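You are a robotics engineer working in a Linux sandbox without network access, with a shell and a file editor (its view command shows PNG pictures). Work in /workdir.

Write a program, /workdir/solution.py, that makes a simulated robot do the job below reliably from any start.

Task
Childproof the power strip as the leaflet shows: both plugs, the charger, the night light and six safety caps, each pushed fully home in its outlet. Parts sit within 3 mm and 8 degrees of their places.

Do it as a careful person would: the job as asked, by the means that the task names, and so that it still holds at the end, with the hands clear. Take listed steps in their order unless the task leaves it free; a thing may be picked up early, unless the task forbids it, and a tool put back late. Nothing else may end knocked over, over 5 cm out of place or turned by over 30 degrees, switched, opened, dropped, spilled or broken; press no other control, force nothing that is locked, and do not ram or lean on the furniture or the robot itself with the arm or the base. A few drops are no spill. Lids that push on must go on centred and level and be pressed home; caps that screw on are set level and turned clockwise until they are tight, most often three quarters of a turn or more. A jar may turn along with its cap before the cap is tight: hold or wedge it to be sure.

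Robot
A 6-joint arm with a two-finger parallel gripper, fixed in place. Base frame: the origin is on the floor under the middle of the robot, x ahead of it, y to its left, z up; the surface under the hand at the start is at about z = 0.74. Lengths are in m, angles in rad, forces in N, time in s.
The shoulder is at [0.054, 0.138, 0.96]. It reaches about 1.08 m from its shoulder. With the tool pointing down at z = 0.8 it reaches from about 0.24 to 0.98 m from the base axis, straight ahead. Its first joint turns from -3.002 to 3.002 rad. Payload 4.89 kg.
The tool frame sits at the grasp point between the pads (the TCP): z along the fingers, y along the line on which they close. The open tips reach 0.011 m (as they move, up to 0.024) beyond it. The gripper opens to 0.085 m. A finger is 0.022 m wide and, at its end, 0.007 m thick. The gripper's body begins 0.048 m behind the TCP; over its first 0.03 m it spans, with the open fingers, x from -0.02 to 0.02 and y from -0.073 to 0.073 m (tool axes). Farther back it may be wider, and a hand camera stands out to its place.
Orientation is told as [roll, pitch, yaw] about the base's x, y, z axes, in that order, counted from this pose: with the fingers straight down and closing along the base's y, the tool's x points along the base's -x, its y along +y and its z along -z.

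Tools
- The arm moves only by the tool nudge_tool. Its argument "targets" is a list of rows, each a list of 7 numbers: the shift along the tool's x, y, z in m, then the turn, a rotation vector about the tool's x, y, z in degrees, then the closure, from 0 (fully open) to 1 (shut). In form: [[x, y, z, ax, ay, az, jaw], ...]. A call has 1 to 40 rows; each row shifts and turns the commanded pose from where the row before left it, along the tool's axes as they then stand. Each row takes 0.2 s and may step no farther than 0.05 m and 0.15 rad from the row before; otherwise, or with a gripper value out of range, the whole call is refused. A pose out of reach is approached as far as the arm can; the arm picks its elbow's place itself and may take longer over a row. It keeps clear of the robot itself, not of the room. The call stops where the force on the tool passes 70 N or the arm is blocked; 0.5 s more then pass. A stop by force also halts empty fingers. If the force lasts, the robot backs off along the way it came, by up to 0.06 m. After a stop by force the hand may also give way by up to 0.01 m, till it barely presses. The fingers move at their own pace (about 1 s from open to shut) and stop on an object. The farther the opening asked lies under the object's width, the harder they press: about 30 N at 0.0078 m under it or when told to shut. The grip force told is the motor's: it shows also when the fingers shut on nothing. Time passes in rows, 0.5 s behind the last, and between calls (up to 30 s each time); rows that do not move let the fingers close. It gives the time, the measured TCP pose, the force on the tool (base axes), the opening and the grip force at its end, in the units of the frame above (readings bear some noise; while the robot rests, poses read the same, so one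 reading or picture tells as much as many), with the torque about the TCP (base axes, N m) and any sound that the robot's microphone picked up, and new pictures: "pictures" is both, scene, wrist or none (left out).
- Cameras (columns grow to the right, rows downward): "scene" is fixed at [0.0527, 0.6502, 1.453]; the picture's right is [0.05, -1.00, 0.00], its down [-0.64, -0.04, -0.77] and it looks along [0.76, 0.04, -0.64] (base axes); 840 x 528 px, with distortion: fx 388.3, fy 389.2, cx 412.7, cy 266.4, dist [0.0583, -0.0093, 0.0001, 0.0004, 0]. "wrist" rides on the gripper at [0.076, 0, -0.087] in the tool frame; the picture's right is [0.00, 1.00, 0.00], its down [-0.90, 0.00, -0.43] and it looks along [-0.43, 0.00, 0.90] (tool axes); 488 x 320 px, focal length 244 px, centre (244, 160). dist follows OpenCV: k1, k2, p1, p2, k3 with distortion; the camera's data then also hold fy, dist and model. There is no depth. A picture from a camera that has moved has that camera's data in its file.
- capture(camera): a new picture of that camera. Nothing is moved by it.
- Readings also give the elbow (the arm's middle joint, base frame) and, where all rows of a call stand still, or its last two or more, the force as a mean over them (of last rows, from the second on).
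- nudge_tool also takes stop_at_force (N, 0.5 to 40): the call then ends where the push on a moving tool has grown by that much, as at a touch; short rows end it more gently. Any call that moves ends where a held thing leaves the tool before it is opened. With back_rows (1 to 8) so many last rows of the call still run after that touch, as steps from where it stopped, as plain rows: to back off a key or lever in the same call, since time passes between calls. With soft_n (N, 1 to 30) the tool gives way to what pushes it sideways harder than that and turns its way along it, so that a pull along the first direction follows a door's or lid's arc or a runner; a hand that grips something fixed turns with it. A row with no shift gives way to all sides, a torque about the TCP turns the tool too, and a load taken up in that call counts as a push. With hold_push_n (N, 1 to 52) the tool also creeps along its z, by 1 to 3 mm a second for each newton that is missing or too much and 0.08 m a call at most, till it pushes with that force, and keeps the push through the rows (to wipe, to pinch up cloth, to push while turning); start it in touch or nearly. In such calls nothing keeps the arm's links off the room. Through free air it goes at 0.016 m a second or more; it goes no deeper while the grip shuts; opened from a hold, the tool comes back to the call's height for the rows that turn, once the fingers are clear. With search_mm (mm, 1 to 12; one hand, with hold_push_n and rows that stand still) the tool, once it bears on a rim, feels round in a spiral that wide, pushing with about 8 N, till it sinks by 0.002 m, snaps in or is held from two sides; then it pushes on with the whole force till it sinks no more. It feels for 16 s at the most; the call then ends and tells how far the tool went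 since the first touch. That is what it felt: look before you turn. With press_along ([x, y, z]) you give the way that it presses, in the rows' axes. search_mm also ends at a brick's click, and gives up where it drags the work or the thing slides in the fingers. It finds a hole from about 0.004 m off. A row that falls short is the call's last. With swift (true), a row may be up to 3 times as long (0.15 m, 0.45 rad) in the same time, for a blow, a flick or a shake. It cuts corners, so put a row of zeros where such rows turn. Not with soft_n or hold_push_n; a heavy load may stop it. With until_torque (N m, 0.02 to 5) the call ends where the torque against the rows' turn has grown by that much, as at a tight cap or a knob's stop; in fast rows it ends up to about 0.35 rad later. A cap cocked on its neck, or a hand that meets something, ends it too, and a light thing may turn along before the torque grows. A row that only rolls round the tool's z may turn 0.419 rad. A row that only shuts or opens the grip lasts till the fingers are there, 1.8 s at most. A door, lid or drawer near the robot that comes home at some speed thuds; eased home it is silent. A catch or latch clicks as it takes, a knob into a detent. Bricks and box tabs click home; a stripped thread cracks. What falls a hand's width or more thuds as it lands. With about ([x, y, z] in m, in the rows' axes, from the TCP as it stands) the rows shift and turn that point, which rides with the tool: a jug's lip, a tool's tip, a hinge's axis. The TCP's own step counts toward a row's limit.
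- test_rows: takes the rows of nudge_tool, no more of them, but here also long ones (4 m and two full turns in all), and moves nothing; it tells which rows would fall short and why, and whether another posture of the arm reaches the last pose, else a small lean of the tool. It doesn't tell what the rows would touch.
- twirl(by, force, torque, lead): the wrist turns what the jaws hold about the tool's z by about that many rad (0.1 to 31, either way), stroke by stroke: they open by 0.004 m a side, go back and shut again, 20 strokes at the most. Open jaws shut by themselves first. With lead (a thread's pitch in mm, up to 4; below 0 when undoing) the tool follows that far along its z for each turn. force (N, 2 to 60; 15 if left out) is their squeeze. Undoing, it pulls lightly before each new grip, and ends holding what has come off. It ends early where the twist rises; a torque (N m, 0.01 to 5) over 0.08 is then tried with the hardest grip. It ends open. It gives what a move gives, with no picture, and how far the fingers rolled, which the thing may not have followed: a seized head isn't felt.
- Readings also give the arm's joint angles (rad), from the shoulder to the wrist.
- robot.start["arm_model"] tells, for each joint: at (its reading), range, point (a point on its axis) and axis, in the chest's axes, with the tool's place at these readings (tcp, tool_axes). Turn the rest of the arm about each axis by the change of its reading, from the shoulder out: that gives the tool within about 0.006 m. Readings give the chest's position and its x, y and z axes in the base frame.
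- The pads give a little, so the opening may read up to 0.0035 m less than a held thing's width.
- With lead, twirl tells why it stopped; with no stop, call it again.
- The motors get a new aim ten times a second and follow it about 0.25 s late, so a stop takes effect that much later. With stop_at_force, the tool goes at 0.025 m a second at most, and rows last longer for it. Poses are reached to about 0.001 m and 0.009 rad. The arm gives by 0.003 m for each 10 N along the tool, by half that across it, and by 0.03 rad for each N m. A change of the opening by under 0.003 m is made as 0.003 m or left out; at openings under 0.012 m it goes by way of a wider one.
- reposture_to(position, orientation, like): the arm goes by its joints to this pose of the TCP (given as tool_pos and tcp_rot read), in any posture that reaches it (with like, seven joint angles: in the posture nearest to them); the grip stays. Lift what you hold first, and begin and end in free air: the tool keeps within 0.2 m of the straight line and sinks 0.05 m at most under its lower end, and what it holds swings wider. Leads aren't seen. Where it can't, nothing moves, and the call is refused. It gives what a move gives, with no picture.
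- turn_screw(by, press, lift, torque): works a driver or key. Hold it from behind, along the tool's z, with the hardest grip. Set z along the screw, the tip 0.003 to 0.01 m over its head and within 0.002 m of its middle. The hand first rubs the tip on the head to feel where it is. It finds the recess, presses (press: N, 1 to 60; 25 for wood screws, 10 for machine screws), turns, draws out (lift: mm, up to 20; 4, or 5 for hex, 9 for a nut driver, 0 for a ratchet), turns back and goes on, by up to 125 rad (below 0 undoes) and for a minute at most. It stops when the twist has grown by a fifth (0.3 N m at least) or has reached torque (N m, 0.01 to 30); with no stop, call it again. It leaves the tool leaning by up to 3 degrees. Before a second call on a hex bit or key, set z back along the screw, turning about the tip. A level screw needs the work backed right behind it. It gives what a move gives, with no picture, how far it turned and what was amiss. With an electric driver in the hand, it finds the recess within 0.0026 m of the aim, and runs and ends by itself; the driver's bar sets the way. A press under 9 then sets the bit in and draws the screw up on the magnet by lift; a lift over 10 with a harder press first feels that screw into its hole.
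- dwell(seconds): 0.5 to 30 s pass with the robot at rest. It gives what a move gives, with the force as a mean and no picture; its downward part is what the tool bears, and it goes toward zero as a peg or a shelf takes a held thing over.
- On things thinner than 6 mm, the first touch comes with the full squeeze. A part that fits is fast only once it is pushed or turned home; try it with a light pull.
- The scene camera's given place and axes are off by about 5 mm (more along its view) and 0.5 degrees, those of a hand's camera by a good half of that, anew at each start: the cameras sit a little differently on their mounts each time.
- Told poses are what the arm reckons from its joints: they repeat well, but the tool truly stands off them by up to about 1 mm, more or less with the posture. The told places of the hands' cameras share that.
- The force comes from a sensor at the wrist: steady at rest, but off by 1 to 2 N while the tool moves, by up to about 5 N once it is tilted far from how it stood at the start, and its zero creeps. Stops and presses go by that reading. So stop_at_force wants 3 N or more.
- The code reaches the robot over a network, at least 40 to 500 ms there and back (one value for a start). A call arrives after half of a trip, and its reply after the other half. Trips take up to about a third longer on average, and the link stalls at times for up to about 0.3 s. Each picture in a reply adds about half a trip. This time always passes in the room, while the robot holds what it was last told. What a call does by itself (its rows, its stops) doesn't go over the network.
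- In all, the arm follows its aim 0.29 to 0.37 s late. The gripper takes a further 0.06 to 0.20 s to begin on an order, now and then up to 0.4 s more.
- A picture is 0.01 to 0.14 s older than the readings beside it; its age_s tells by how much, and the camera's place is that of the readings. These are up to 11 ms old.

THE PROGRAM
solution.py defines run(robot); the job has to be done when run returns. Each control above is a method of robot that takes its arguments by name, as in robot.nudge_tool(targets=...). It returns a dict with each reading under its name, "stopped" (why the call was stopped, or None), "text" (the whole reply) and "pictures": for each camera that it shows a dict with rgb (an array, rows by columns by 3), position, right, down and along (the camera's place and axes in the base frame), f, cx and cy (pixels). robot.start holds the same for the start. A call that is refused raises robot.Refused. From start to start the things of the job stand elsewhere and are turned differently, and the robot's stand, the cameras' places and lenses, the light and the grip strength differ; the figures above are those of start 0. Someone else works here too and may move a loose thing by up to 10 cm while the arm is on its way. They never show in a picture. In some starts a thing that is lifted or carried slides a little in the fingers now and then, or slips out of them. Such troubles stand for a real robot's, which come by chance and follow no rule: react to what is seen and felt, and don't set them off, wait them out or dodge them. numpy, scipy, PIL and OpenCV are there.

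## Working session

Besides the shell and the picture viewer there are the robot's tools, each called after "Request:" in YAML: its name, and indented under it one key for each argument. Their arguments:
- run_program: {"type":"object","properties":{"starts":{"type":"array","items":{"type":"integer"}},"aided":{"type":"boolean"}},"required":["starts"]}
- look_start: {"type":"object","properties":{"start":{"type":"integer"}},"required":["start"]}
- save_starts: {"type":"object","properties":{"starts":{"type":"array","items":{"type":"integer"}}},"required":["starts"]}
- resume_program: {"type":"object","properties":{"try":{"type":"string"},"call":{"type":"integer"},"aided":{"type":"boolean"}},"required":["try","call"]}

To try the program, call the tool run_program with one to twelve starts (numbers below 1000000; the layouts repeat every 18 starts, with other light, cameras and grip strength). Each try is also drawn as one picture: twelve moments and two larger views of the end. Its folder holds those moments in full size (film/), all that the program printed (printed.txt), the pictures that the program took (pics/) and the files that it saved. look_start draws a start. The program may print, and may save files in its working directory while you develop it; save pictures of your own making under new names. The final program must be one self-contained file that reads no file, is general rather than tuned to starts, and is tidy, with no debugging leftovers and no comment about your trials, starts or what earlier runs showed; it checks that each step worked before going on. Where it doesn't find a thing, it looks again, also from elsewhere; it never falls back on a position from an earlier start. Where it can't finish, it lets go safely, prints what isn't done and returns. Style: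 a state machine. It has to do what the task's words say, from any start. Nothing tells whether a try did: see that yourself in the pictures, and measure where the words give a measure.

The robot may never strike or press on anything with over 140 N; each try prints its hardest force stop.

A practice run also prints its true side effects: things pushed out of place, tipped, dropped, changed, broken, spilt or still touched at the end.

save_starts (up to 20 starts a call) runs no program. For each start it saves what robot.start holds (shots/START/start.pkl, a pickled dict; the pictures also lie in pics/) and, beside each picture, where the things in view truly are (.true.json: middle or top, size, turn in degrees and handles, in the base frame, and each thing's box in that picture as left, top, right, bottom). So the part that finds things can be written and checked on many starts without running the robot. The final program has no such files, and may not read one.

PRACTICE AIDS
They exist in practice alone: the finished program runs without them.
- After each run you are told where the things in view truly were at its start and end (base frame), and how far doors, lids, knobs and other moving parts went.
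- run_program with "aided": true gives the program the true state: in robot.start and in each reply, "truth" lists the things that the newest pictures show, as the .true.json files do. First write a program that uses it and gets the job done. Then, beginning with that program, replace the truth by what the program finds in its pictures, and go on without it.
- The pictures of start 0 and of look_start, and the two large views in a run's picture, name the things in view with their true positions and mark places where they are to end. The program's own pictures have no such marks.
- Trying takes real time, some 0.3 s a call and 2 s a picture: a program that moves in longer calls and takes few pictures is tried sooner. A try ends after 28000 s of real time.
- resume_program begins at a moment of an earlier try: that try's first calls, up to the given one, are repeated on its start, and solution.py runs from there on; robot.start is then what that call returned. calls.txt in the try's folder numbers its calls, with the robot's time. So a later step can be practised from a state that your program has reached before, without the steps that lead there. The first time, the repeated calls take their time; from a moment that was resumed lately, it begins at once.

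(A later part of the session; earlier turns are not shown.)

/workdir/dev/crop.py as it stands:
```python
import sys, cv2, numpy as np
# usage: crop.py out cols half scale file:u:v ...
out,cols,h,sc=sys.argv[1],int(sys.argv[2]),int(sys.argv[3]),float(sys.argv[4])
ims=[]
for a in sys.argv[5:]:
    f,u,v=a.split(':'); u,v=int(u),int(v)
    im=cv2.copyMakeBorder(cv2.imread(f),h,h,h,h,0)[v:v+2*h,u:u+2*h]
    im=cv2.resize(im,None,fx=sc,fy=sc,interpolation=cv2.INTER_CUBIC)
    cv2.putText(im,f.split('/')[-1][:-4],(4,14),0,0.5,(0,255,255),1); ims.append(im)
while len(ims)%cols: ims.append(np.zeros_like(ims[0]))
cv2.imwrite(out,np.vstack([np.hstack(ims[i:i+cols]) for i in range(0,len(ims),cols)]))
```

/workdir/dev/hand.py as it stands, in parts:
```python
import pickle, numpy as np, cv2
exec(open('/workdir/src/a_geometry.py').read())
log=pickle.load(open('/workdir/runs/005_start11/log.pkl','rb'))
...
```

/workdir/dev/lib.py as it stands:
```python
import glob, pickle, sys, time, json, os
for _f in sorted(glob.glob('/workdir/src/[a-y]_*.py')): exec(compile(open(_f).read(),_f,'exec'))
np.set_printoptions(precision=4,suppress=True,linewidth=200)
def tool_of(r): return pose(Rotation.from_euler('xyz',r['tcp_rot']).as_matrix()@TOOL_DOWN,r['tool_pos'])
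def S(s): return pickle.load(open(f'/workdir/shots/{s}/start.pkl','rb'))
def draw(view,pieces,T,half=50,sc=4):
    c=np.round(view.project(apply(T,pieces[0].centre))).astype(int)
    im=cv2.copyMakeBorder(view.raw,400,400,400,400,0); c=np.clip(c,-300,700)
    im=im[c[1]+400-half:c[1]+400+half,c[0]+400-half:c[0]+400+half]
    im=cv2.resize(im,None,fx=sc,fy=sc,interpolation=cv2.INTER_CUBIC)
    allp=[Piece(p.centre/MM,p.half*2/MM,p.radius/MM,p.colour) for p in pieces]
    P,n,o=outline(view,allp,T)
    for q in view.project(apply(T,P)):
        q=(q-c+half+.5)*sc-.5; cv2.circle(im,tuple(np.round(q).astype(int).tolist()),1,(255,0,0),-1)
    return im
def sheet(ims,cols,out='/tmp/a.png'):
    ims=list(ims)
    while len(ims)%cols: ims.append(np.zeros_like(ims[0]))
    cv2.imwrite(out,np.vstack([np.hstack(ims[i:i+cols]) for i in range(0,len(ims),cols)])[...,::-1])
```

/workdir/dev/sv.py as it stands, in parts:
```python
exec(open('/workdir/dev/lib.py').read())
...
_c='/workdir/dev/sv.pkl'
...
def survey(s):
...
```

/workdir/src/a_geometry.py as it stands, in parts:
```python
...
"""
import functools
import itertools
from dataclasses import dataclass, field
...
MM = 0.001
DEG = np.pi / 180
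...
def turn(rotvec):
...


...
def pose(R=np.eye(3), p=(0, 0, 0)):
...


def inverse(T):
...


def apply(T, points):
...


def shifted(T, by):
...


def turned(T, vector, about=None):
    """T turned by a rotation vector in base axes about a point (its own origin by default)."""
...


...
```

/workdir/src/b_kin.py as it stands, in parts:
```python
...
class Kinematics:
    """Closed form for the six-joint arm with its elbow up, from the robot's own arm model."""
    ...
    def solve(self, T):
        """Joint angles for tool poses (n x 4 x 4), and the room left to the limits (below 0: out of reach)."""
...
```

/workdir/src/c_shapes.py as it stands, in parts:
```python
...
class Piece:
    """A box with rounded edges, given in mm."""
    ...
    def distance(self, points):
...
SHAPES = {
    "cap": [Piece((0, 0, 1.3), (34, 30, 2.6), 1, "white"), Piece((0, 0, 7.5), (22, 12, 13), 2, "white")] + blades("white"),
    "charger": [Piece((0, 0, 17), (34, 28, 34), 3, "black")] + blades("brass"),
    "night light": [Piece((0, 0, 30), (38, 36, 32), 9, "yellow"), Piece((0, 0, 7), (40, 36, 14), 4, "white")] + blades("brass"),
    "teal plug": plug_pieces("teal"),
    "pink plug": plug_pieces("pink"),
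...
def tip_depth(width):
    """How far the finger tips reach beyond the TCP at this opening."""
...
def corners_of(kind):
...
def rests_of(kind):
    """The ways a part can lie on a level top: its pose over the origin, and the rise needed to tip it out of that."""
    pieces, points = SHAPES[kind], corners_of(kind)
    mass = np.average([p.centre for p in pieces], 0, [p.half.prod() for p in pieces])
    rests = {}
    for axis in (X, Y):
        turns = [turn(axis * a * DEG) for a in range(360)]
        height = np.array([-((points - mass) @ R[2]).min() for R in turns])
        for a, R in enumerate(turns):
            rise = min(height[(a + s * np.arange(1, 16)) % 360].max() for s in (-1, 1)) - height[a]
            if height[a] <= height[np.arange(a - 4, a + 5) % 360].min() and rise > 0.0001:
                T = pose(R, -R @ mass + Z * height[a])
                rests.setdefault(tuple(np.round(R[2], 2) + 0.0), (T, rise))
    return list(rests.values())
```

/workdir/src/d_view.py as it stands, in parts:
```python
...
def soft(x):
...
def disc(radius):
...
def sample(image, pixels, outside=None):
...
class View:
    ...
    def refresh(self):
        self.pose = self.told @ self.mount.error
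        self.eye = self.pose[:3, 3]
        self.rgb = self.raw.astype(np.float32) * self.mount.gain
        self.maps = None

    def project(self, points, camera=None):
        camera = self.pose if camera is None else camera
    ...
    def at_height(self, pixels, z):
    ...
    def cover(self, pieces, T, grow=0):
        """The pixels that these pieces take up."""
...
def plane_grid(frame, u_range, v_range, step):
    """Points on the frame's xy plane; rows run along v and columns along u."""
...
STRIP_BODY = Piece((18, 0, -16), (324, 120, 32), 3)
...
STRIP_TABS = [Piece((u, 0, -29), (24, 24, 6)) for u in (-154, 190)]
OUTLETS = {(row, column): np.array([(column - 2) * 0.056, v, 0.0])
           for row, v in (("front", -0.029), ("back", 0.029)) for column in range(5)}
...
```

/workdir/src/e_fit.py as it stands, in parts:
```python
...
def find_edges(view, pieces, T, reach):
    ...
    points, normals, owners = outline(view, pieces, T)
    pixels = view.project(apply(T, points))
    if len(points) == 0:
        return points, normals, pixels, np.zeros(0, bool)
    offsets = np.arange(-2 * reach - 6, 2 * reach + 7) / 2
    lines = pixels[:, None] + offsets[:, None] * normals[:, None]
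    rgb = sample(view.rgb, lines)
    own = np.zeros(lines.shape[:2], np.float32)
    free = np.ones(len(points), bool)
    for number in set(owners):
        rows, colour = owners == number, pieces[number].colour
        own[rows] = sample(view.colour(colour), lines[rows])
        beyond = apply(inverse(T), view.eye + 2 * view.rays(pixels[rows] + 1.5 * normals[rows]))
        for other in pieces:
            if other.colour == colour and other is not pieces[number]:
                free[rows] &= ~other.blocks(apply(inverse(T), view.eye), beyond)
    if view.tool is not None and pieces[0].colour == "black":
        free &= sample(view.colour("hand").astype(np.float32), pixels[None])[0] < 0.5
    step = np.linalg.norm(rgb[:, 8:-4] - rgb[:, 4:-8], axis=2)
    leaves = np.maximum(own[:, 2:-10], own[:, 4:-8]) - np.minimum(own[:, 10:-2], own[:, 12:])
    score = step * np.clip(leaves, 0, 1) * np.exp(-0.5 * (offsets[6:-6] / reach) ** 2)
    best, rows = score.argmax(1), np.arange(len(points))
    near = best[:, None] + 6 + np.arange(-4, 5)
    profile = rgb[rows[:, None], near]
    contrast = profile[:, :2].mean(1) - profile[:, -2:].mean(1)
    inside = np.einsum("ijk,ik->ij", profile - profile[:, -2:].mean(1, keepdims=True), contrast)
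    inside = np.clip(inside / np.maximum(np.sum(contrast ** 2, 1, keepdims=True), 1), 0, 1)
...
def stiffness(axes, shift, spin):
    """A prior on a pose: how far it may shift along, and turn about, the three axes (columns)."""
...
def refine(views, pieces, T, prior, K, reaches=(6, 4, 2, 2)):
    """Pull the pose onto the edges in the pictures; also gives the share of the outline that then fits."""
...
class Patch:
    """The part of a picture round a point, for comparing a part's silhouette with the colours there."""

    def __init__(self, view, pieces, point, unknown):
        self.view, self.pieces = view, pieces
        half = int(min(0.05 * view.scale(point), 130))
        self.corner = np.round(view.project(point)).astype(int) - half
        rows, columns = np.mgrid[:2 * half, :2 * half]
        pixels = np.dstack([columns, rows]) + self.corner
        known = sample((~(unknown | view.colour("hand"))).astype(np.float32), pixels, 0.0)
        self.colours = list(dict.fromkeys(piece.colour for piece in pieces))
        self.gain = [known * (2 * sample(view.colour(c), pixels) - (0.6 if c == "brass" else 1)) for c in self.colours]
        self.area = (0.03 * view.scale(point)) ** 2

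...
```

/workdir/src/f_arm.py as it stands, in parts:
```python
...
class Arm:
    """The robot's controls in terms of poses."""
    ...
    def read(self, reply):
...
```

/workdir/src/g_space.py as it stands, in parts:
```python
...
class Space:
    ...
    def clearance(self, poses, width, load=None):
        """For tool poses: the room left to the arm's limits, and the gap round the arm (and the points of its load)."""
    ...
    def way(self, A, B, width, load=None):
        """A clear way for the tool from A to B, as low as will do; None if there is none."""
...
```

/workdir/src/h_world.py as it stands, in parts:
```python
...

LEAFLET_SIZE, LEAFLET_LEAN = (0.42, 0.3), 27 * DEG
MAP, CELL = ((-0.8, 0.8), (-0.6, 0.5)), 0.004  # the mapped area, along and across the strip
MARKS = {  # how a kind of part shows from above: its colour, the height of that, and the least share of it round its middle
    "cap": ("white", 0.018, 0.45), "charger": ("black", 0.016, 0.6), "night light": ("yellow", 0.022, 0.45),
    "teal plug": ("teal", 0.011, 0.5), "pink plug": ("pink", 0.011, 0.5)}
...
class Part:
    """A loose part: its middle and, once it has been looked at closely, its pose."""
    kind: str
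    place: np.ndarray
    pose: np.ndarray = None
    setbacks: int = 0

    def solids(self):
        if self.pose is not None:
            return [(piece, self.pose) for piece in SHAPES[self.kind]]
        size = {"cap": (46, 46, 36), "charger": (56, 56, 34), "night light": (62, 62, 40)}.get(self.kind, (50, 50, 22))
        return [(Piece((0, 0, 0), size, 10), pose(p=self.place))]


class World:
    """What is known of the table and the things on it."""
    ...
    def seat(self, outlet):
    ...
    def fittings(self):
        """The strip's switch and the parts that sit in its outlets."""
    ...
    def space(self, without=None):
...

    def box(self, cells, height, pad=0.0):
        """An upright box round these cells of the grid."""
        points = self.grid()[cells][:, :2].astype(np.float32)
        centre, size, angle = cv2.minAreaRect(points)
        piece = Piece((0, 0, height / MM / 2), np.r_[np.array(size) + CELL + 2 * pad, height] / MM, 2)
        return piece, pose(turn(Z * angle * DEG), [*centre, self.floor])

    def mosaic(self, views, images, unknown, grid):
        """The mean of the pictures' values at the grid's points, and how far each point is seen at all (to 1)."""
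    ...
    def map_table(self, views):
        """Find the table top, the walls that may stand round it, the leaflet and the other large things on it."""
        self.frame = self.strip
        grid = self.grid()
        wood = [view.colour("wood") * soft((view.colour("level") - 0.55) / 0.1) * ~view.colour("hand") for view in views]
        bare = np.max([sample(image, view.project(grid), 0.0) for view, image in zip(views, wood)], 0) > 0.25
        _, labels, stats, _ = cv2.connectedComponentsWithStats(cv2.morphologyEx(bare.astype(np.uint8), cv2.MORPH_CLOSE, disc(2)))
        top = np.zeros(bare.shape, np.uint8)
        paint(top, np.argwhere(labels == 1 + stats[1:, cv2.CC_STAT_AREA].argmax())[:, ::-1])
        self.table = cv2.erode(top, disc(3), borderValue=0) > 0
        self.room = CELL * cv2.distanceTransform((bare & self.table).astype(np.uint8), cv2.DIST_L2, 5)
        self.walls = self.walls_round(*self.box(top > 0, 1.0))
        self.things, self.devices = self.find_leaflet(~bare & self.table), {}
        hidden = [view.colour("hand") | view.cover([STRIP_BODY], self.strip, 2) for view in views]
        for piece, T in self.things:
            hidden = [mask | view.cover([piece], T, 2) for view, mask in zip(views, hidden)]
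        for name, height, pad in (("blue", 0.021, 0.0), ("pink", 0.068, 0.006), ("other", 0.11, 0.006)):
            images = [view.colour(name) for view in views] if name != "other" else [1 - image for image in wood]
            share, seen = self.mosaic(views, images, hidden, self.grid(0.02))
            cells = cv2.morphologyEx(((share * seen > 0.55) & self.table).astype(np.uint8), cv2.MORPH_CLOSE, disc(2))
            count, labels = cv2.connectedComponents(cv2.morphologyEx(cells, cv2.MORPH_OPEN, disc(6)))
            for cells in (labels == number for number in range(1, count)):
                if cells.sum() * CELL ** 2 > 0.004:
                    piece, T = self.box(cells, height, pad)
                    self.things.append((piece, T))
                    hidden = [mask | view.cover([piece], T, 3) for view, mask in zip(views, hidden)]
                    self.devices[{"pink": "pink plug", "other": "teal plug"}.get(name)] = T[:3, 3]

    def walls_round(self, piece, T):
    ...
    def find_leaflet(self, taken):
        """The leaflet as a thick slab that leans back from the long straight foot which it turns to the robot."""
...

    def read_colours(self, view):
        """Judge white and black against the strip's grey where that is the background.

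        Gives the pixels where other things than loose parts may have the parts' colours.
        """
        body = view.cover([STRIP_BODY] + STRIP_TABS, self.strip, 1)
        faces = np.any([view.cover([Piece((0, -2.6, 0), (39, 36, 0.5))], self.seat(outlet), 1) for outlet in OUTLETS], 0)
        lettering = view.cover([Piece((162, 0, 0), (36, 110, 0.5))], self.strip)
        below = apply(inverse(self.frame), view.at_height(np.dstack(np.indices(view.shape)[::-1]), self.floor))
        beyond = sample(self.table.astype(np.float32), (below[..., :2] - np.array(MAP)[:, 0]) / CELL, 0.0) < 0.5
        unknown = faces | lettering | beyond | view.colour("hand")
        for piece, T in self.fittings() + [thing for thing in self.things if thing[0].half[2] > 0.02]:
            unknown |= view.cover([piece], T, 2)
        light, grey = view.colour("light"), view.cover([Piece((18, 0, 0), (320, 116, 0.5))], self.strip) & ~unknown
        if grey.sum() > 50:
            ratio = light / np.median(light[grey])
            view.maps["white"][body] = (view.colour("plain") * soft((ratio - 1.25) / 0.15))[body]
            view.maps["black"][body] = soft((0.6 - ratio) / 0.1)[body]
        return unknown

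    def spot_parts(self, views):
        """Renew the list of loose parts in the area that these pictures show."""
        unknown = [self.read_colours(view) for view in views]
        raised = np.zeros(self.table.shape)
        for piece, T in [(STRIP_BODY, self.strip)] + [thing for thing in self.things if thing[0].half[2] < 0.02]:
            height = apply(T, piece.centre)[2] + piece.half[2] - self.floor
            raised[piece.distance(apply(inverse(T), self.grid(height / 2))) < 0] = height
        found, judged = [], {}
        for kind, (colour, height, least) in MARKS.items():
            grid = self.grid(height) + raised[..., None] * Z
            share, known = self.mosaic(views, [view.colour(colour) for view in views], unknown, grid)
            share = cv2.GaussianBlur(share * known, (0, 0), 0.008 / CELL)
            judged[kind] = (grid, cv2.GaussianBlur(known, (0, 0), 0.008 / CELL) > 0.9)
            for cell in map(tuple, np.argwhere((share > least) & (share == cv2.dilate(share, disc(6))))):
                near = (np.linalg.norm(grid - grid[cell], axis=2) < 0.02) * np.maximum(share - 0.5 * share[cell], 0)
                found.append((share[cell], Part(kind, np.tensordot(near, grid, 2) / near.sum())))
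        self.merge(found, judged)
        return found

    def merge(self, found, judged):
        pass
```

View /tmp/a.png

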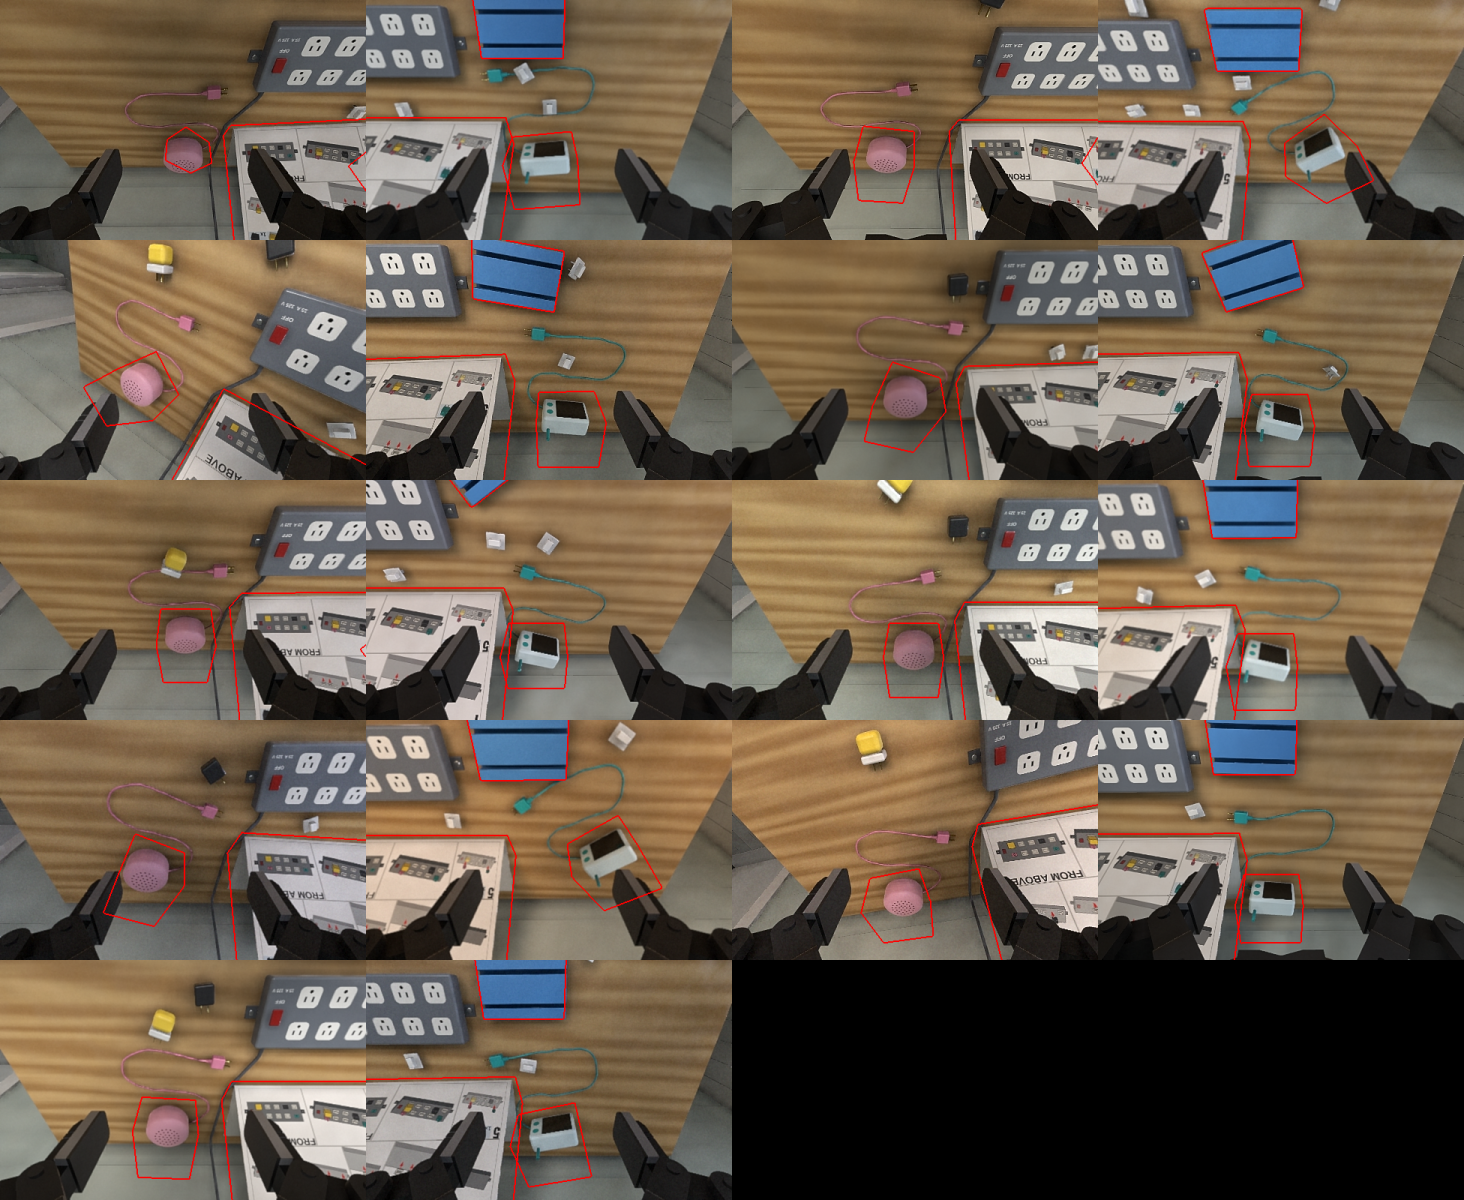

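```bash
cd /workdir; python3 - <<'E'
s=open('src/h_world.py').read()
s=s.replace('''        for name, height, pad in (("blue", 0.021, 0.0), ("pink", 0.068, 0.006), ("other", 0.11, 0.006)):
            images = [view.colour(name) for view in views] if name != "other" else [1 - image for image in wood]
''','''        holder, devices = [view.colour("blue") for view in views], [1 - image for image in wood]
        for images, height, pad in ((holder, 0.021, 0.0), (devices, 0.11, 0.006)):
''').replace('''                    self.devices[{"pink": "pink plug", "other": "teal plug"}.get(name)] = T[:3, 3]
''','''                    self.devices += [T[:3, 3]] * (images is devices)
''').replace("self.find_leaflet(~bare & self.table), {}","self.find_leaflet(~bare & self.table), []")
s=s.replace('"cap": ("white", 0.018, 0.45), "charger": ("black", 0.016, 0.6)','"cap": ("white", 0.018, 0.52), "charger": ("black", 0.016, 0.75)')
s=s.replace('''    pose: np.ndarray = None
    setbacks''','''    share: float
    pose: np.ndarray = None
    setbacks''')
a=s.index('    def read_colours')
s=s[:a]+'''    def read_colours(self, view):
        """Mark the pixels where other things may have the parts' colours; on the strip, judge white and black by its grey."""
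        body = view.cover([STRIP_BODY] + STRIP_TABS, self.strip, 1)
        faces = np.any([view.cover([Piece((0, -2.6, 0), (39, 36, 0.5))], self.seat(outlet), 1) for outlet in OUTLETS], 0)
        lettering = view.cover([Piece((162, 0, 0), (36, 110, 0.5))], self.strip)
        below = view.at_height(np.dstack(np.indices(view.shape)[::-1]), self.floor)
        beyond = sample(self.table.astype(np.float32), self.cells(below), 0.0) < 0.5
        other = faces | lettering | beyond
        for piece, T in self.fittings() + [thing for thing in self.things if thing[0].half[2] > 0.02]:
            other |= view.cover([piece], T, 2)
        view.unknown = other | view.colour("hand")
        light, grey = view.colour("light"), view.cover([Piece((18, 0, 0), (320, 116, 0.5))], self.strip) & ~view.unknown
        if grey.sum() > 50:
            ratio = light / np.median(light[grey])
            view.maps["white"][body] = (view.colour("plain") * soft((ratio - 1.25) / 0.15))[body]
            view.maps["black"][body] = soft((0.6 - ratio) / 0.1)[body]

    def support(self, points, reach=0.0):
        """The height of the top that a part at these points would lie on."""
        height = np.full(np.shape(points)[:-1], self.floor)
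        for piece, T in [(STRIP_BODY, self.strip)] + [thing for thing in self.things if thing[0].half[2] < 0.02]:
            over = np.all(np.abs(apply(inverse(T), points) - piece.centre)[..., :2] < piece.half[:2] + reach, -1)
            height[over] = apply(T, piece.centre)[2] + piece.half[2]
        return height

    def spot_parts(self, views):
        """Renew the list of loose parts in the area that these pictures show."""
        for view in views:
            self.read_colours(view)
        ground = self.grid()
        ground[..., 2] = self.support(ground)
        found, gone = [], []
        for kind, (colour, height, least) in MARKS.items():
            grid = ground + Z * height
            share, known = self.mosaic(views, [view.colour(colour) for view in views], [view.unknown for view in views], grid)
            share, known = (cv2.GaussianBlur(image, (0, 0), 0.008 / CELL) for image in (share * known, known))
            gone += [part for part in self.loose if part.kind == kind and sample(known, self.cells([[part.place]])) > 0.9]
            for cell in map(tuple, np.argwhere((share > least) & (share == cv2.dilate(share, disc(6))))):
                near = (np.linalg.norm(grid - grid[cell], axis=2) < 0.02) * np.maximum(share - 0.5 * share[cell], 0)
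                found.append(Part(kind, np.tensordot(near, grid, 2) / near.sum(), share[cell]))
        wanted = {kind for outlet, kind in LEAFLET if outlet not in self.home}
        kept = []
        for new in sorted(found, key=lambda part: (part.kind != "night light", -part.share)):
            if new.kind in wanted and all(np.linalg.norm(new.place - part.place) > 0.03 for part in kept):
                old = [part for part in self.loose if part.kind == new.kind and np.linalg.norm((new.place - part.place)[:2]) < 0.02]
                kept.append(old[0] if old else new)
                if old and old[0].pose is None and new.share > 0.85 * old[0].share:
                    old[0].place, old[0].share = new.place, new.share
        self.loose = kept + [part for part in self.loose if part not in gone and part not in kept]
'''
s=s.replace('''    def box(self, cells''','''    def cells(self, points):
        return (apply(inverse(self.frame), points)[..., :2] - np.array(MAP)[:, 0]) / CELL

    def box(self, cells''')
s=s.replace('''LEAFLET_SIZE, LEAFLET_LEAN''','''LEAFLET = [(("back", 1), "cap"), (("back", 2), "cap"), (("back", 3), "cap"),  # its steps, in their order
           (("front", 0), "cap"), (("front", 2), "cap"), (("front", 3), "cap"),
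           (("front", 4), "night light"), (("front", 1), "charger"),
           (("back", 4), "pink plug"), (("back", 0), "teal plug")]
LEAFLET_SIZE, LEAFLET_LEAN''',1)
open('src/h_world.py','w').write(s)
s=open('src/d_view.py').read()
s=s.replace("        self.maps = None\n\n    def project","        self.maps, self.unknown = None, np.zeros(self.shape, bool)\n\n    def project")
open('src/d_view.py','w').write(s)
E
cat > /tmp/x.py <<'E'
exec(open('/workdir/dev/lib.py').read())
for k in SHAPES:
    print(k)
    for T,r in rests_of(k): print('  up',T[2,:3],'tilt',round(np.degrees(np.arccos(T[2,2]))),'rise mm',round(r*1000,2),'z',T[2,3].round(4))
E
python3 /tmp/x.py; python3 dev/crop.py /tmp/a.png 1 75 7 shots/15/pics/*scene.png:410:240 2>&1 | tail -1; ls shots/15 shots/15/pics
```

```text
cap
  up [0. 0. 1.] tilt 0 rise mm 0.25 z 0.016
  up [0.     0.8192 0.5736] tilt 55 rise mm 0.91 z 0.0119
  up [ 0.      0.766  -0.6428] tilt 130 rise mm 0.59 z 0.0128
  up [ 0.  0. -1.] tilt 180 rise mm 0.7 z 0.014
  up [ 0.     -0.766  -0.6428] tilt 130 rise mm 0.59 z 0.0128
  up [ 0.     -0.8192  0.5736] tilt 55 rise mm 0.91 z 0.0119
  up [-0.866  0.     0.5  ] tilt 60 rise mm 0.83 z 0.0143
  up [-0.866  0.    -0.5  ] tilt 120 rise mm 0.28 z 0.0157
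  up [ 0.866  0.    -0.5  ] tilt 120 rise mm 0.28 z 0.0157
  up [0.866 0.    0.5  ] tilt 60 rise mm 0.83 z 0.0143
charger
  up [0. 0. 1.] tilt 0 rise mm 0.16 z 0.016
  up [0. 1. 0.] tilt 90 rise mm 3.09 z 0.014
  up [ 0.  0. -1.] tilt 180 rise mm 2.26 z 0.034
  up [ 0. -1. -0.] tilt 90 rise mm 3.09 z 0.014
  up [-1.  0.  0.] tilt 90 rise mm 2.98 z 0.017
  up [ 1.  0. -0.] tilt 90 rise mm 2.98 z 0.017
night light
  up [0. 0. 1.] tilt 0 rise mm 0.13 z 0.016
  up [0. 1. 0.] tilt 90 rise mm 3.11 z 0.018
  up [ 0.  0. -1.] tilt 180 rise mm 1.53 z 0.046
  up [ 0. -1. -0.] tilt 90 rise mm 3.11 z 0.018
  up [-0.9994  0.     -0.0349] tilt 92 rise mm 2.83 z 0.0203
  up [ 0.9994  0.     -0.0349] tilt 92 rise mm 2.83 z 0.0203
teal plug
  up [0. 0. 1.] tilt 0 rise mm 0.17 z 0.016
  up [0. 1. 0.] tilt 90 rise mm 2.34 z 0.009
  up [ 0. -1. -0.] tilt 90 rise mm 2.34 z 0.009
  up [-1.  0.  0.] tilt 90 rise mm 2.21 z 0.013
  up [ 1.  0. -0.] tilt 90 rise mm 2.21 z 0.013
pink plug
  up [0. 0. 1.] tilt 0 rise mm 0.17 z 0.016
  up [0. 1. 0.] tilt 90 rise mm 2.34 z 0.009
  up [ 0. -1. -0.] tilt 90 rise mm 2.34 z 0.009
  up [-1.  0.  0.] tilt 90 rise mm 2.21 z 0.013
  up [ 1.  0. -0.] tilt 90 rise mm 2.21 z 0.013

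shots/15:
pics
start.pkl

shots/15/pics:
000_scene.json
000_scene.png
000_scene.true.json
000_wrist.json
000_wrist.png
000_wrist.true.json
```

```bash
cd /workdir; sed -n 25,60p dev/t6.py; grep -v '^$' runs/008_start7/printed.txt | cut -c1-260 | tail -32
```

```text
    O=strip@pose(p=OUTLETS['back',2])
    if (O@inverse(H))[:3,0]@strip[:3,1]>0: O=O@pose(turn(Z*np.pi))
    def trial(O,H,offs,fmax):
        a.go(shifted(O@inverse(H),Z*.07)); log['h%d'%len(log)]=a.go(shifted(O@inverse(H),Z*.04),pictures='both')
        def tip(): return apply(inverse(pose(strip[:3,:3],O[:3,3])),apply(a.T@H,[0,0,-.016]))*1000
        for du,dv in offs:
            W=shifted(O@inverse(H),Z*.0185+strip[:3,:3]@[du*MM,dv*MM,0]); settle(W); t0=tip(); tt=a.last['time_s']
            r=a.follow([a.cmd]*3,hold_push_n=9,search_mm=4,press_along=(a.cmd[:3,:3].T@-Z).tolist())
            print((du,dv),t0.round(1),tip().round(1),r['contact_force'],round(r['time_s']-tt,1),r['stopped'],[l for l in r['text'].split('\n') if l.split(':')[0] not in robot.start and 'joints allow' not in l and 'stopped' not in l])
            sync()
            if (du,dv)==offs[-1]: break
            a.follow(between(a.cmd,shifted(a.cmd,Z*(.008-tip()[2]*MM)),.003))
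        for f in fmax:
            r=a.follow([a.cmd]*8,hold_push_n=f,press_along=(a.cmd[:3,:3].T@-Z).tolist()); print(f,tip().round(1),r['contact_force'],r['moment'],r.get('heard'),r['stopped'])
        r=a.follow([shifted(a.cmd,Z*.004)]*3); print('up4',tip().round(1),r['contact_force']); sync()
    trial(O,H,[(2,0),(0,2.5),(-2,-2)],[25]) if 0 else 0
    def fin(j):
        a.jaw=j; a.follow([a.cmd]); r=a.follow(between(a.cmd,shifted(a.cmd,Z*.07)),pictures='both'); log['end%d'%len(log)]=r
        print([x for x in r['truth'] if abs(x['centre'][0]-O[0,3])<.02])
    trial(O,H,[(2,0),(0,2.5),(-2,-2)],[14,20,26]); fin(.6)
    t=[t for t in robot.start['truth'] if t['name']=='phone charger'][0]
    P=SHAPES['charger']; R=turn(Z*t['yaw']*DEG)@turn(X*np.pi/2); T0=pose(R,np.array(t['centre'])-R@[0,0,.009]+[0,0,.001])
    a.jaw=0; a.go(shifted(a.cmd,Z*.05))
    vs=[V(a.go(lookpose(t['centre'],.17,y,p),pictures='wrist')) for y,p in((20,5),(-50,-10))]
    T,sh=refine(vs,P,T0,T0,stiffness(np.eye(3),[.01,.01,.0005],[.003,.003,.3])); print('ch',T[:3,3],sh)
    zt=unit(np.array([0,-1.,-1])); xt=unit(np.array([0,1.,-1])); Rg=np.array([xt,np.cross(zt,xt),zt]).T
    G=T@pose(Rg,np.array([0,0,.020])+zt*(.006-tip_depth(.034)))
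    a.jaw=1-.05/.085; a.go(shifted(G,Z*.1)); a.go(shifted(G,Z*.04)); settle(G)
    a.jaw=1-.022/.085; r=a.follow([a.cmd],pictures='wrist'); print('grip',r['grip_width'],r['gripper_force'],r['contact_force']); log['grip2']=r
    H=inverse(a.T)@T; H[1,3]=0; print(H.round(4))
    a.follow(between(a.cmd,shifted(a.cmd,Z*.12)))
    O=strip@pose(p=OUTLETS['front',1])
    if (O@inverse(H))[:3,2]@strip[:3,1]<0: O=O@pose(turn(Z*np.pi))
    a.go(shifted(O@inverse(H),Z*.12))
    trial(O,H,[(0,0),(2,0),(0,2.5),(-2,-2)],[14,20,26,32]); fin(.4)
    pickle.dump(log,open('log.pkl','wb'))
[0.73669293 0.33915766 0.7733144 ] 0.2725328600881097
cap [0.54945434 0.35868536 0.75752197] 0.9067966296753383
grip 0.0219 28.8 [-0.2, 0.4, 0.6]
[[ 3.10e-03 -1.00e+00 -7.30e-03  6.00e-04]
 [-1.00e+00 -3.10e-03  3.30e-03  2.00e-04]
 [-3.40e-03  7.30e-03 -1.00e+00  2.81e-02]
 [ 0.00e+00  0.00e+00  0.00e+00  1.00e+00]]
(2, 0) [2.5 0.1 2.8] [  0.1   0.2 -13.9] [0.2, 0.6, 2.2] 7.1 stopped in row 3: it sank and bears again, or is held from two sides; the commanded pose is now the measured one ['mean force: [-0.17, -0.08, 6.81]', 'the tool went since the first touch: [-0.0021, 0
(0, 2.5) [0.4 1.9 2.5] [  0.   -0.  -14.1] [-0.2, 0.7, 1.6] 4.4 stopped in row 3: it sank and bears again, or is held from two sides; the commanded pose is now the measured one ['mean force: [-1.33, -0.45, 5.62]', 'the tool went since the first touch: [-0.0014
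(-2, -2) [-1.6 -1.4  1.9] [  0.2   0.1 -13.9] [0.1, -0.2, 1.8] 5.8 stopped in row 3: it sank and bears again, or is held from two sides; the commanded pose is now the measured one ['mean force: [0.15, -0.52, 6.42]', 'the tool went since the first touch: [0.001
14 [  0.4   0.2 -14.4] [-3.6, -1.5, 13.9] [0.02, 0.11, -0.01] None None
20 [  0.5   0.2 -15.6] [-4.5, -2.0, 19.6] [0.02, 0.17, -0.01] snap None
26 [  0.5   0.2 -15.7] [-6.6, -2.4, 25.7] [-0.03, 0.19, -0.02] None None
up4 [  0.5   0.1 -15.7] [-4.3, -1.4, 18.4]
[{'name': 'safety cap', 'centre': [0.757, 0.359, 0.771], 'size': [0.034, 0.03, 0.03], 'yaw': -45.0, 'tilt': 0, 'foot_top_z': [0.756, 0.786]}]
ch [0.90487706 0.12546306 0.75511435] 0.8390495774084306
grip 0.0339 31.8 [0.5, -0.3, 0.0]
[[ 0.0032  0.7067 -0.7075  0.0142]
 [ 1.     -0.0015  0.003   0.    ]
 [ 0.0011 -0.7075 -0.7067  0.0309]
 [ 0.      0.      0.      1.    ]]
(0, 0) [-0.   0.6  2.6] [  0.4  -1.  -12. ] [2.0, 0.1, 1.5] 5.0 stopped in row 3: it sank and bears again, or is held from two sides; the commanded pose is now the measured one ['mean force: [0.34, -1.79, 5.31]', 'the tool went since the first touch: [-0.001, 
(2, 0) [1.7 0.7 2.9] [  0.3  -0.7 -12. ] [1.7, -0.2, 0.5] 5.5 stopped in row 3: it sank and bears again, or is held from two sides; the commanded pose is now the measured one ['mean force: [1.0, -0.53, 5.56]', 'the tool went since the first touch: [-0.0026, -0
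(0, 2.5) [0.2 2.2 2.4] [  0.2  -0.6 -11.6] [1.9, 0.0, 1.2] 7.5 stopped in row 3: it sank and bears again, or is held from two sides; the commanded pose is now the measured one ['mean force: [0.9, -0.74, 5.98]', 'the tool went since the first touch: [-0.0028, -
(-2, -2) [-2.2 -1.7  2.6] [  0.3  -0.7 -11.6] [1.4, -0.3, 1.1] 6.0 stopped in row 3: it sank and bears again, or is held from two sides; the commanded pose is now the measured one ['mean force: [1.68, -0.72, 5.83]', 'the tool went since the first touch: [0.000
14 [  0.3  -0.7 -12. ] [-0.2, -0.1, 14.7] [0.18, 0.1, 0.24] None None
20 [  0.3  -0.7 -12.6] [-0.9, 0.1, 20.6] [0.2, 0.09, 0.3] None None
26 [  0.3  -0.6 -12.9] [-2.6, -2.1, 24.7] [0.19, 0.12, 0.3] None None
32 [  0.8   1.  -18. ] [0.5, 2.2, 30.5] [0.38, 0.17, 0.16] snap None
up4 [  0.7   1.  -18. ] [3.1, 2.7, 21.0]
[{'name': 'phone charger', 'centre': [0.676, 0.357, 0.781], 'size': [0.034, 0.028, 0.05], 'yaw': 135.0, 'tilt': 0, 'foot_top_z': [0.756, 0.806]}]
```

```bash
cd /workdir; python3 - <<'E'
s=open('src/e_fit.py').read()
s=s.replace('''    free = np.ones(len(points), bool)
''','''    free = sample(view.unknown.astype(np.float32), (pixels + 2 * normals)[None])[0] < 0.5
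    free |= pieces[0].colour not in ("white", "black")
''')
s=s.replace('''    if view.tool is not None and pieces[0].colour == "black":
        free &= sample(view.colour("hand").astype(np.float32), pixels[None])[0] < 0.5
''','')
s=s.replace("def __init__(self, view, pieces, point, unknown):","def __init__(self, view, pieces, point):").replace('(~(unknown | view.colour("hand")))','(~view.unknown)')
s+='''

def level_prior(shift, spin, lift=0.001, tilt=0.01):
    return stiffness(np.eye(3), [shift, shift, lift], [tilt, tilt, spin])


def recognise(views, kind, place, levels):
    """The pose of a part seen near this place, on a top at one of these levels; and how well it fits (to 1)."""
    pieces = SHAPES[kind]
    patches = [Patch(view, pieces, place) for view in views]

    def match(T):
        return np.mean([patch.match(T) for patch in patches])

    guesses = []
    for level, (rest, _) in itertools.product(levels, rests_of(kind)):
        ring = [turned(rest, Z * yaw * DEG) for yaw in range(0, 360 if abs(rest[2, 2]) < 0.99 else 180, 12)]
        ring = [shifted(T, np.r_[(place - apply(T, pieces[0].centre))[:2], level]) for T in ring]
        scores = np.array([match(T) for T in ring])
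        guesses += [(scores[i], ring[i]) for i in np.flatnonzero((scores >= np.roll(scores, 1)) & (scores >= np.roll(scores, -1)))]
    fits = []
    for _, guess in sorted(guesses, key=lambda guess: -guess[0])[:8]:
        T, share = refine(views, pieces, guess, guess, level_prior(0.01, 0.4), (9, 6, 4, 2))
        fits.append((share + match(T), share, T))
        T, share = refine(views, pieces, T, T, level_prior(0.01, 0.4, 0.01, 0.4), (5, 3, 2, 2))
        fits.append((share + match(T) - 0.1, share, T))
    _, share, T = max(fits, key=lambda fit: fit[0])
    return T, share
'''
open('src/e_fit.py','w').write(s)
s=open('src/c_shapes.py').read()
s=s.replace('''    """The ways a part can lie on a level top: its pose over the origin, and the rise needed to tip it out of that."""''','''    """The ways a part can lie on a level top: its pose over the origin, and the rise needed to tip it out of that.

    A part looks the same after half a turn about its z axis, so only one of each such pair is given.
    """''').replace("and rise > 0.0001:","and rise > 0.0001 and R[2, 0] + R[2, 1] > -0.01:")
open('src/c_shapes.py','w').write(s)
s=open('src/a_geometry.py').read()
s=s.replace("import functools\n","import enum\nimport functools\n")
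open('src/a_geometry.py','w').write(s)
E
cat > src/i_grips.py <<'E'


# ------------------------------------------------------------------------------------------------- grips

BACK_OFF = 0.03  # the hand comes to a grip, and leaves it, this far along its fingers
HOVER = 0.03  # the height of a held part over its seat when it is checked


@dataclass
class Grip:
    """The tool's pose in the part's frame, the width held, the opening to come with and what the hold is worth."""
    tool: np.ndarray
    width: float
    opening: float
    merit: float
    square: bool = True


@dataclass
class Plan:
    """A grip and where it takes the part: into its seat, or to a place on the table that allows a better grip."""
    grip: Grip
    goal: np.ndarray
    final: bool


def backed(tool, distance=BACK_OFF):
    return tool @ pose(p=-Z * distance)


@functools.lru_cache(maxsize=None)
def holds_of(kind, axis, angle):
    """With the jaws closing along this axis of the part and the fingers at this angle to its z axis:
    the tool's axes, and for each good place of the finger tips that place, the width held and the merit."""
    y = np.eye(3)[axis]
    z = turn(y * angle * DEG) @ -Z
    R = np.array([np.cross(y, z), y, z]).T
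    grid = plane_grid(pose(R[:, [0, 2, 1]], SHAPES[kind][0].centre), (-0.05, 0.05), (-0.05, 0.05), MM)
    half = np.zeros(grid.shape[:2], np.float32)
    for piece in SHAPES[kind]:
        outside = np.clip(piece.distance(grid + y * piece.centre[axis]) + piece.radius, 0, 1)
        reach = abs(piece.centre[axis]) + piece.half[axis] - piece.radius + np.sqrt(np.clip(piece.radius ** 2 - outside ** 2, 0, 1))
        half = np.maximum(half, np.float32(np.where(outside <= piece.radius, reach, 0)))
    pad = {"anchor": (11, 30), "borderType": cv2.BORDER_CONSTANT}
    held = cv2.dilate(half, np.ones((31, 23), np.uint8), **pad)
    passed = cv2.dilate(half, np.ones((103, 27), np.uint8), anchor=(13, 100))
    holds = []
    for level in {abs(piece.centre[axis]) + piece.half[axis] for piece in SHAPES[kind] if piece.sharp}:
        touched = np.float32(half > level - 0.0013)
        area, moment = (cv2.boxFilter(image, -1, (23, 31), normalize=False, **pad)
                        for image in (touched, touched * np.float32(grid[..., 1 - axis])))
        good = (np.abs(held - level) < 0.0003) & (passed < level + 0.0013) & (area > 30) & (level > 0.004)
        depth = (grid[good] - SHAPES[kind][0].centre) @ z
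        merit = np.minimum(area[good] / 300, 1) + area[good] / 5000 - 40 * np.abs(moment[good] / area[good]) - 4 * np.abs(depth)
        holds.append(np.c_[grid[good], np.full(good.sum(), 2 * level), merit])
    return R, np.vstack(holds)


def grips_of(kind, floors):
    """The best grips that keep the fingers off these floors: each the downward direction in the part's frame and a depth."""
    grips = []
    for axis, angle in itertools.product((0, 1), np.arange(0, 360, 7.5)):
        y = np.eye(3)[axis]
        if any(down @ turn(y * angle * DEG) @ -Z < np.cos(69 * DEG) or abs(down @ y) > 0.6 for down, _ in floors):
            continue
        R, holds = holds_of(kind, axis, angle)
        for down, depth in floors:
            lowest = holds[:, :3] @ down + 0.011 * abs(down @ R[:, 0]) + (holds[:, 3] / 2 + 0.012) * abs(down @ y)
            holds = holds[lowest < depth - 0.0025]
        if len(holds):
            *tip, width, merit = holds[holds[:, 4].argmax()]
            tool = pose(R, tip - tip_depth(width) * R[:, 2])
            grips += [Grip(tool @ pose(turn(Z * flip)), width, width + 0.014, merit) for flip in (0, np.pi)]
    return grips


def floor_under(kind, T):
    down = -T[2, :3]
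    return down, (corners_of(kind) @ down).max()


def skewed(kind, T, grips):
    """These grips turned about the vertical: enough to fetch a part which the hand can't meet squarely."""
    middle, result = SHAPES[kind][0].centre, []
    for grip, angle in itertools.product(grips, (-45, -30, -15, 15, 30, 45)):
        tool = turned(grip.tool, T[2, :3] * angle * DEG, middle)
        opening = 2 * np.abs((corners_of(kind) - middle) @ tool[:3, 1]).max() + 0.01
        result.append(Grip(tool, grip.width, min(opening, Arm.OPEN), grip.merit - 0.6 - abs(angle) / 40, False))
    return result


class Planner:
    """Chooses how to take a part to its outlet."""

    def __init__(self, world, part, outlet, here):
        self.world, self.part, self.kind, self.space = world, part, part.kind, world.space(without=part)
        self.seats = [turned(world.seat(outlet), Z * angle) for angle in (0, np.pi)]
        self.here = here

    def strain(self, tools, opening, leave):
        """The cost of these tool poses and of the poses that the hand leaves them by; infinite where it can't be."""
        tools = np.asarray(tools)
        away = tools @ pose(p=-Z * BACK_OFF) if leave == "back" else tools + pose(np.zeros((3, 3)), Z * HOVER) * (np.arange(4) < 3)[:, None]
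        room, gap = (np.minimum(*pair) for pair in zip(*(self.space.clearance(T, opening) for T in (tools, away))))
        cost = 0.4 * (np.arccos(np.clip(-tools[:, 2, 2], -1, 1)) / (45 * DEG)) ** 2
        cost += 60 * np.clip(0.008 - gap, 0, 1) + 4 * np.clip(0.1 - room, 0, 1)
        return np.where((room > 0.005) & (gap > 0.0003), cost, np.inf)

    def strains(self, grips, T, leave="back"):
        """The cost of each grip on the part at this pose."""
        cost, openings = np.zeros(len(grips)), np.round([grip.opening for grip in grips], 3)
        for opening in set(openings):
            cost[openings == opening] = self.strain([T @ g.tool for g, o in zip(grips, openings) if o == opening], opening, leave)
        return cost

    def travel(self, A, B):
        return 0.04 * np.abs(self.space.kinematics.solve(A)[0] - self.space.kinematics.solve(B)[0]).max(1)

    def finals(self, T):
        """Grips that can set the part into its outlet after it lay as at T: cost, grip and seat, the best first."""
        grips = grips_of(self.kind, [floor_under(self.kind, T), (-Z, 0.0)])
        options = [(cost - grip.merit, grip, seat) for seat in self.seats
                   for cost, grip in zip(1.5 * self.strains(grips, seat, "up"), grips) if np.isfinite(cost)]
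        return sorted(options, key=lambda option: option[0])

    def direct(self):
        """Plans that go straight to the outlet, with their costs."""
        T, finals = self.part.pose, self.finals(self.part.pose)
        picks = self.strains([grip for _, grip, _ in finals], T)
        return [(cost + pick + self.travel(T @ grip.tool, self.here)[0] + self.travel(T @ grip.tool, seat @ grip.tool)[0],
                 Plan(grip, seat, True)) for (cost, grip, seat), pick in zip(finals, picks) if np.isfinite(pick)]

    def spots(self):
        """Free places on the table, those nearest to the part's way first; a plug stays within its cord's reach."""
        world, place, seat = self.world, self.part.place, self.seats[0][:3, 3]
        points = world.grid()[::7, ::7][world.room[::7, ::7] > 0.035]
        points = points[self.space.distance(points[:, None] + Z * 0.015, 0.03) > 0.025]
        if self.kind.endswith("plug") and world.devices:
            device = min(world.devices, key=lambda device: np.linalg.norm(device - place))
            reach = max(np.linalg.norm(device - place), np.linalg.norm(device - seat)) + 0.09
            points = points[np.linalg.norm(points - device, axis=1) < reach]
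        near = np.linalg.norm(points - place, axis=1) + 3 * np.clip(np.linalg.norm(points - world.kinematics.origin, axis=1) - 0.85, 0, 1)
        return points[np.argsort(near)][:120]

    def staged(self):
        """Plans that first set the part down elsewhere or otherwise, with their costs."""
        T, plans, spots = self.part.pose, [], self.spots()
        rests = [rest @ pose(turn(Z * a)) for rest, rise in rests_of(self.kind) if rise > 0.0005 or self.kind == "cap" and rest[2, 2] > 0.99
                 for a in ((0, np.pi) if abs(rest[2, 2]) < 0.99 else (0,))]
        for rest in rests:
            grips = grips_of(self.kind, [floor_under(self.kind, T), floor_under(self.kind, rest)])
            if rest[2, :3] @ T[2, :3] > 0.98:
                grips += skewed(self.kind, T, grips)
            picks = self.strains(grips, T) - [grip.merit for grip in grips] + 0.5 * (rest[2, 2] > 0.99)
            moves = [(picks[i], grips[i]) for i in np.argsort(picks)[:4] if np.isfinite(picks[i])]
            finals = self.finals(rest)[:10]
            if not finals and rest[2, 2] < T[2, 2] + 0.3:
                continue
            for first in range(0, len(spots) if moves else 0, 12):
                places = np.array([shifted(turned(rest, Z * yaw * DEG, (0, 0, 0)), spot)
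                                   for spot in spots[first:first + 12] for yaw in range(0, 360, 15)])
                then = np.min([cost + self.strain(places @ grip.tool, grip.opening, "back") for cost, grip, _ in finals]
                              or [np.full(len(places), 5.0)], 0) + 2 * np.linalg.norm(places[:, :3, 3] - T[:3, 3], axis=1)
                found = []
                for pick, grip in moves:
                    tools = places @ grip.tool
                    cost = pick + then + self.strain(tools, grip.opening, "back") + 3 * self.travel(tools, T @ grip.tool)
                    found += [(cost[i], Plan(grip, places[i], False)) for i in np.argsort(cost)[:2] if np.isfinite(cost[i])]
                plans += found
                if found:
                    break
        return plans

    def workable(self, plan):
        """Whether there are ways to the grip and on to the goal."""
        grip, start = plan.grip, self.part.pose @ plan.grip.tool
        load = apply(inverse(grip.tool), corners_of(self.kind))
        return bool(self.world.space().way(self.here, backed(start), grip.opening)
                    and self.space.way(start, shifted(plan.goal, Z * HOVER) @ grip.tool, grip.width, load))

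    def choose(self, passed_over=0):
        """The best workable plan, or a later one if the best has let the robot down; None if there is none."""
        for make in (self.direct, self.staged):
            plans = [plan for _, plan in sorted(make(), key=lambda option: option[0])]
            workable = list(itertools.islice(filter(self.workable, plans[:12]), passed_over + 1))
            if workable:
                return workable[-1]
        return None
E
cat > dev/plantest.py <<'E'
exec(open('/workdir/dev/sv.py').read())
NAME={'safety cap':'cap','phone charger':'charger','night light':'night light','baby monitor plug':'teal plug','sound machine plug':'pink plug'}
def true_pose(t):
    k=NAME[t['name']]
    if k=='cap':
        if t['tilt']>5: return None
        return pose(turn(Z*t['yaw']*DEG),[*t['centre'][:2],.756])
    R=turn(Z*t['yaw']*DEG)@turn(X*np.pi/2); c=corners_of(k); mid=(c.max(0)+c.min(0))/2
    if k.endswith('plug'): mid=np.array([0,0,.012])
    return pose(R,np.array(t['centre'])-R@mid)
def desc(w,T,g):
    t=T@g.tool; return f"tilt{np.degrees(np.arccos(-t[2,2])):.0f}"
if __name__=='__main__':
  for s in map(int,sys.argv[1:]):
    log,views,strip=survey(s); strip=strip.copy(); strip[2,3]=.772
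    w=World(Kinematics(log['start']),strip); w.map_table(views); w.spot_parts(views)
    tr={}
    for p,t,wd,trr in log['views']:
        for x in trr or []:
            if x['name'] in NAME: tr[tuple(x['centre'])]=x
    out=[]
    for outlet,kind in LEAFLET:
        part=min([p for p in w.loose if p.kind==kind],key=lambda p:np.linalg.norm(p.place-w.seat(outlet)[:3,3])-p.share)
        t=min([x for x in tr.values() if NAME[x['name']]==kind],key=lambda x:np.linalg.norm(part.place-x['centre']))
        part.pose=true_pose(t); t0=time.time(); txt=kind[:2]
        if part.pose is None: txt+=' odd'
        else:
          for k in range(3):
            pl=Planner(w,part,outlet,views[0].tool).choose()
            if pl is None: txt+=' NONE'; break
            txt+=f" [{'' if pl.grip.square else 'SKEW '}w{pl.grip.width*1000:.0f} m{pl.grip.merit:.1f} {desc(w,part.pose,pl.grip)[4:]}>{desc(w,pl.goal,pl.grip)[4:]}"+('' if pl.final else f" mv{np.linalg.norm(pl.goal[:3,3]-part.pose[:3,3]):.2f}")+']'
            if pl.final: break
            part.pose=pl.goal; part.place=pl.goal[:3,3]
        out.append(txt+(f' {time.time()-t0:.0f}s' if time.time()-t0>2 else '')); w.loose.remove(part); w.home[outlet]=kind
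    print(s,' '.join(out),flush=True)
E
python3 dev/plantest.py 0 1 2 3 4 5
```

```text
0 ca [w12 m0.4 15>15] ca [w12 m0.7 0>0] ca [w12 m0.7 0>0] ca [w12 m0.7 0>0] ca [w12 m0.7 0>0] ca [w12 m0.7 0>0] ni [w38 m1.1 52>38] ch [w34 m1.0 52>38] pi NONE te [SKEW w26 m-0.1 22>22 mv0.06] [w26 m0.6 52>38]
1 ca [w12 m0.7 0>0] ca [w12 m0.7 0>0] ca [w12 m0.7 0>0] ca [w12 m0.7 0>0] ca [w12 m0.7 0>0] ca [w12 m0.7 0>0] ni [w38 m1.1 30>60] ch [w34 m1.0 52>38] pi NONE te [SKEW w26 m-0.0 15>15 mv0.26] [w26 m0.6 60>30]
2 ca [w12 m0.7 0>0] ca [w12 m0.7 0>0] ca [w12 m0.7 0>0] ca odd ca [w22 m0.3 23>22] ca [w12 m0.7 0>0] ni [w38 m1.0 45>45] ch [w34 m1.0 45>45] pi NONE te [w26 m0.6 52>38]
3 ca [w22 m0.3 15>15] ca [w22 m0.3 23>22] ca [w12 m0.7 0>0] ca [w12 m0.7 0>0] ca [w12 m0.7 0>0] ca [w12 m0.7 0>0] ni [w38 m1.0 45>45] ch [w34 m1.0 45>45] pi NONE te [w26 m1.0 15>15 mv0.27] [w26 m0.6 60>30]
4 ca [w12 m0.4 15>15] ca [w12 m0.4 23>23] ca [w12 m0.6 8>8] ca [w12 m0.7 0>0] ca [w12 m0.7 0>0] ca [w12 m0.7 0>0] ni [w38 m1.1 52>38] ch [w34 m1.0 52>38] pi NONE te [SKEW w26 m-0.2 30>30 mv0.23] [w26 m0.6 60>30]
5 ca [w12 m0.7 0>0] ca [w12 m0.7 0>0] ca [w12 m0.7 0>0] ca [w12 m0.7 0>0] ca [w12 m0.6 8>8] ca odd ni [w38 m1.1 52>38] ch [w34 m1.0 52>38] pi NONE te [w26 m1.0 0>0 mv0.11] [w26 m0.6 60>30]
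```

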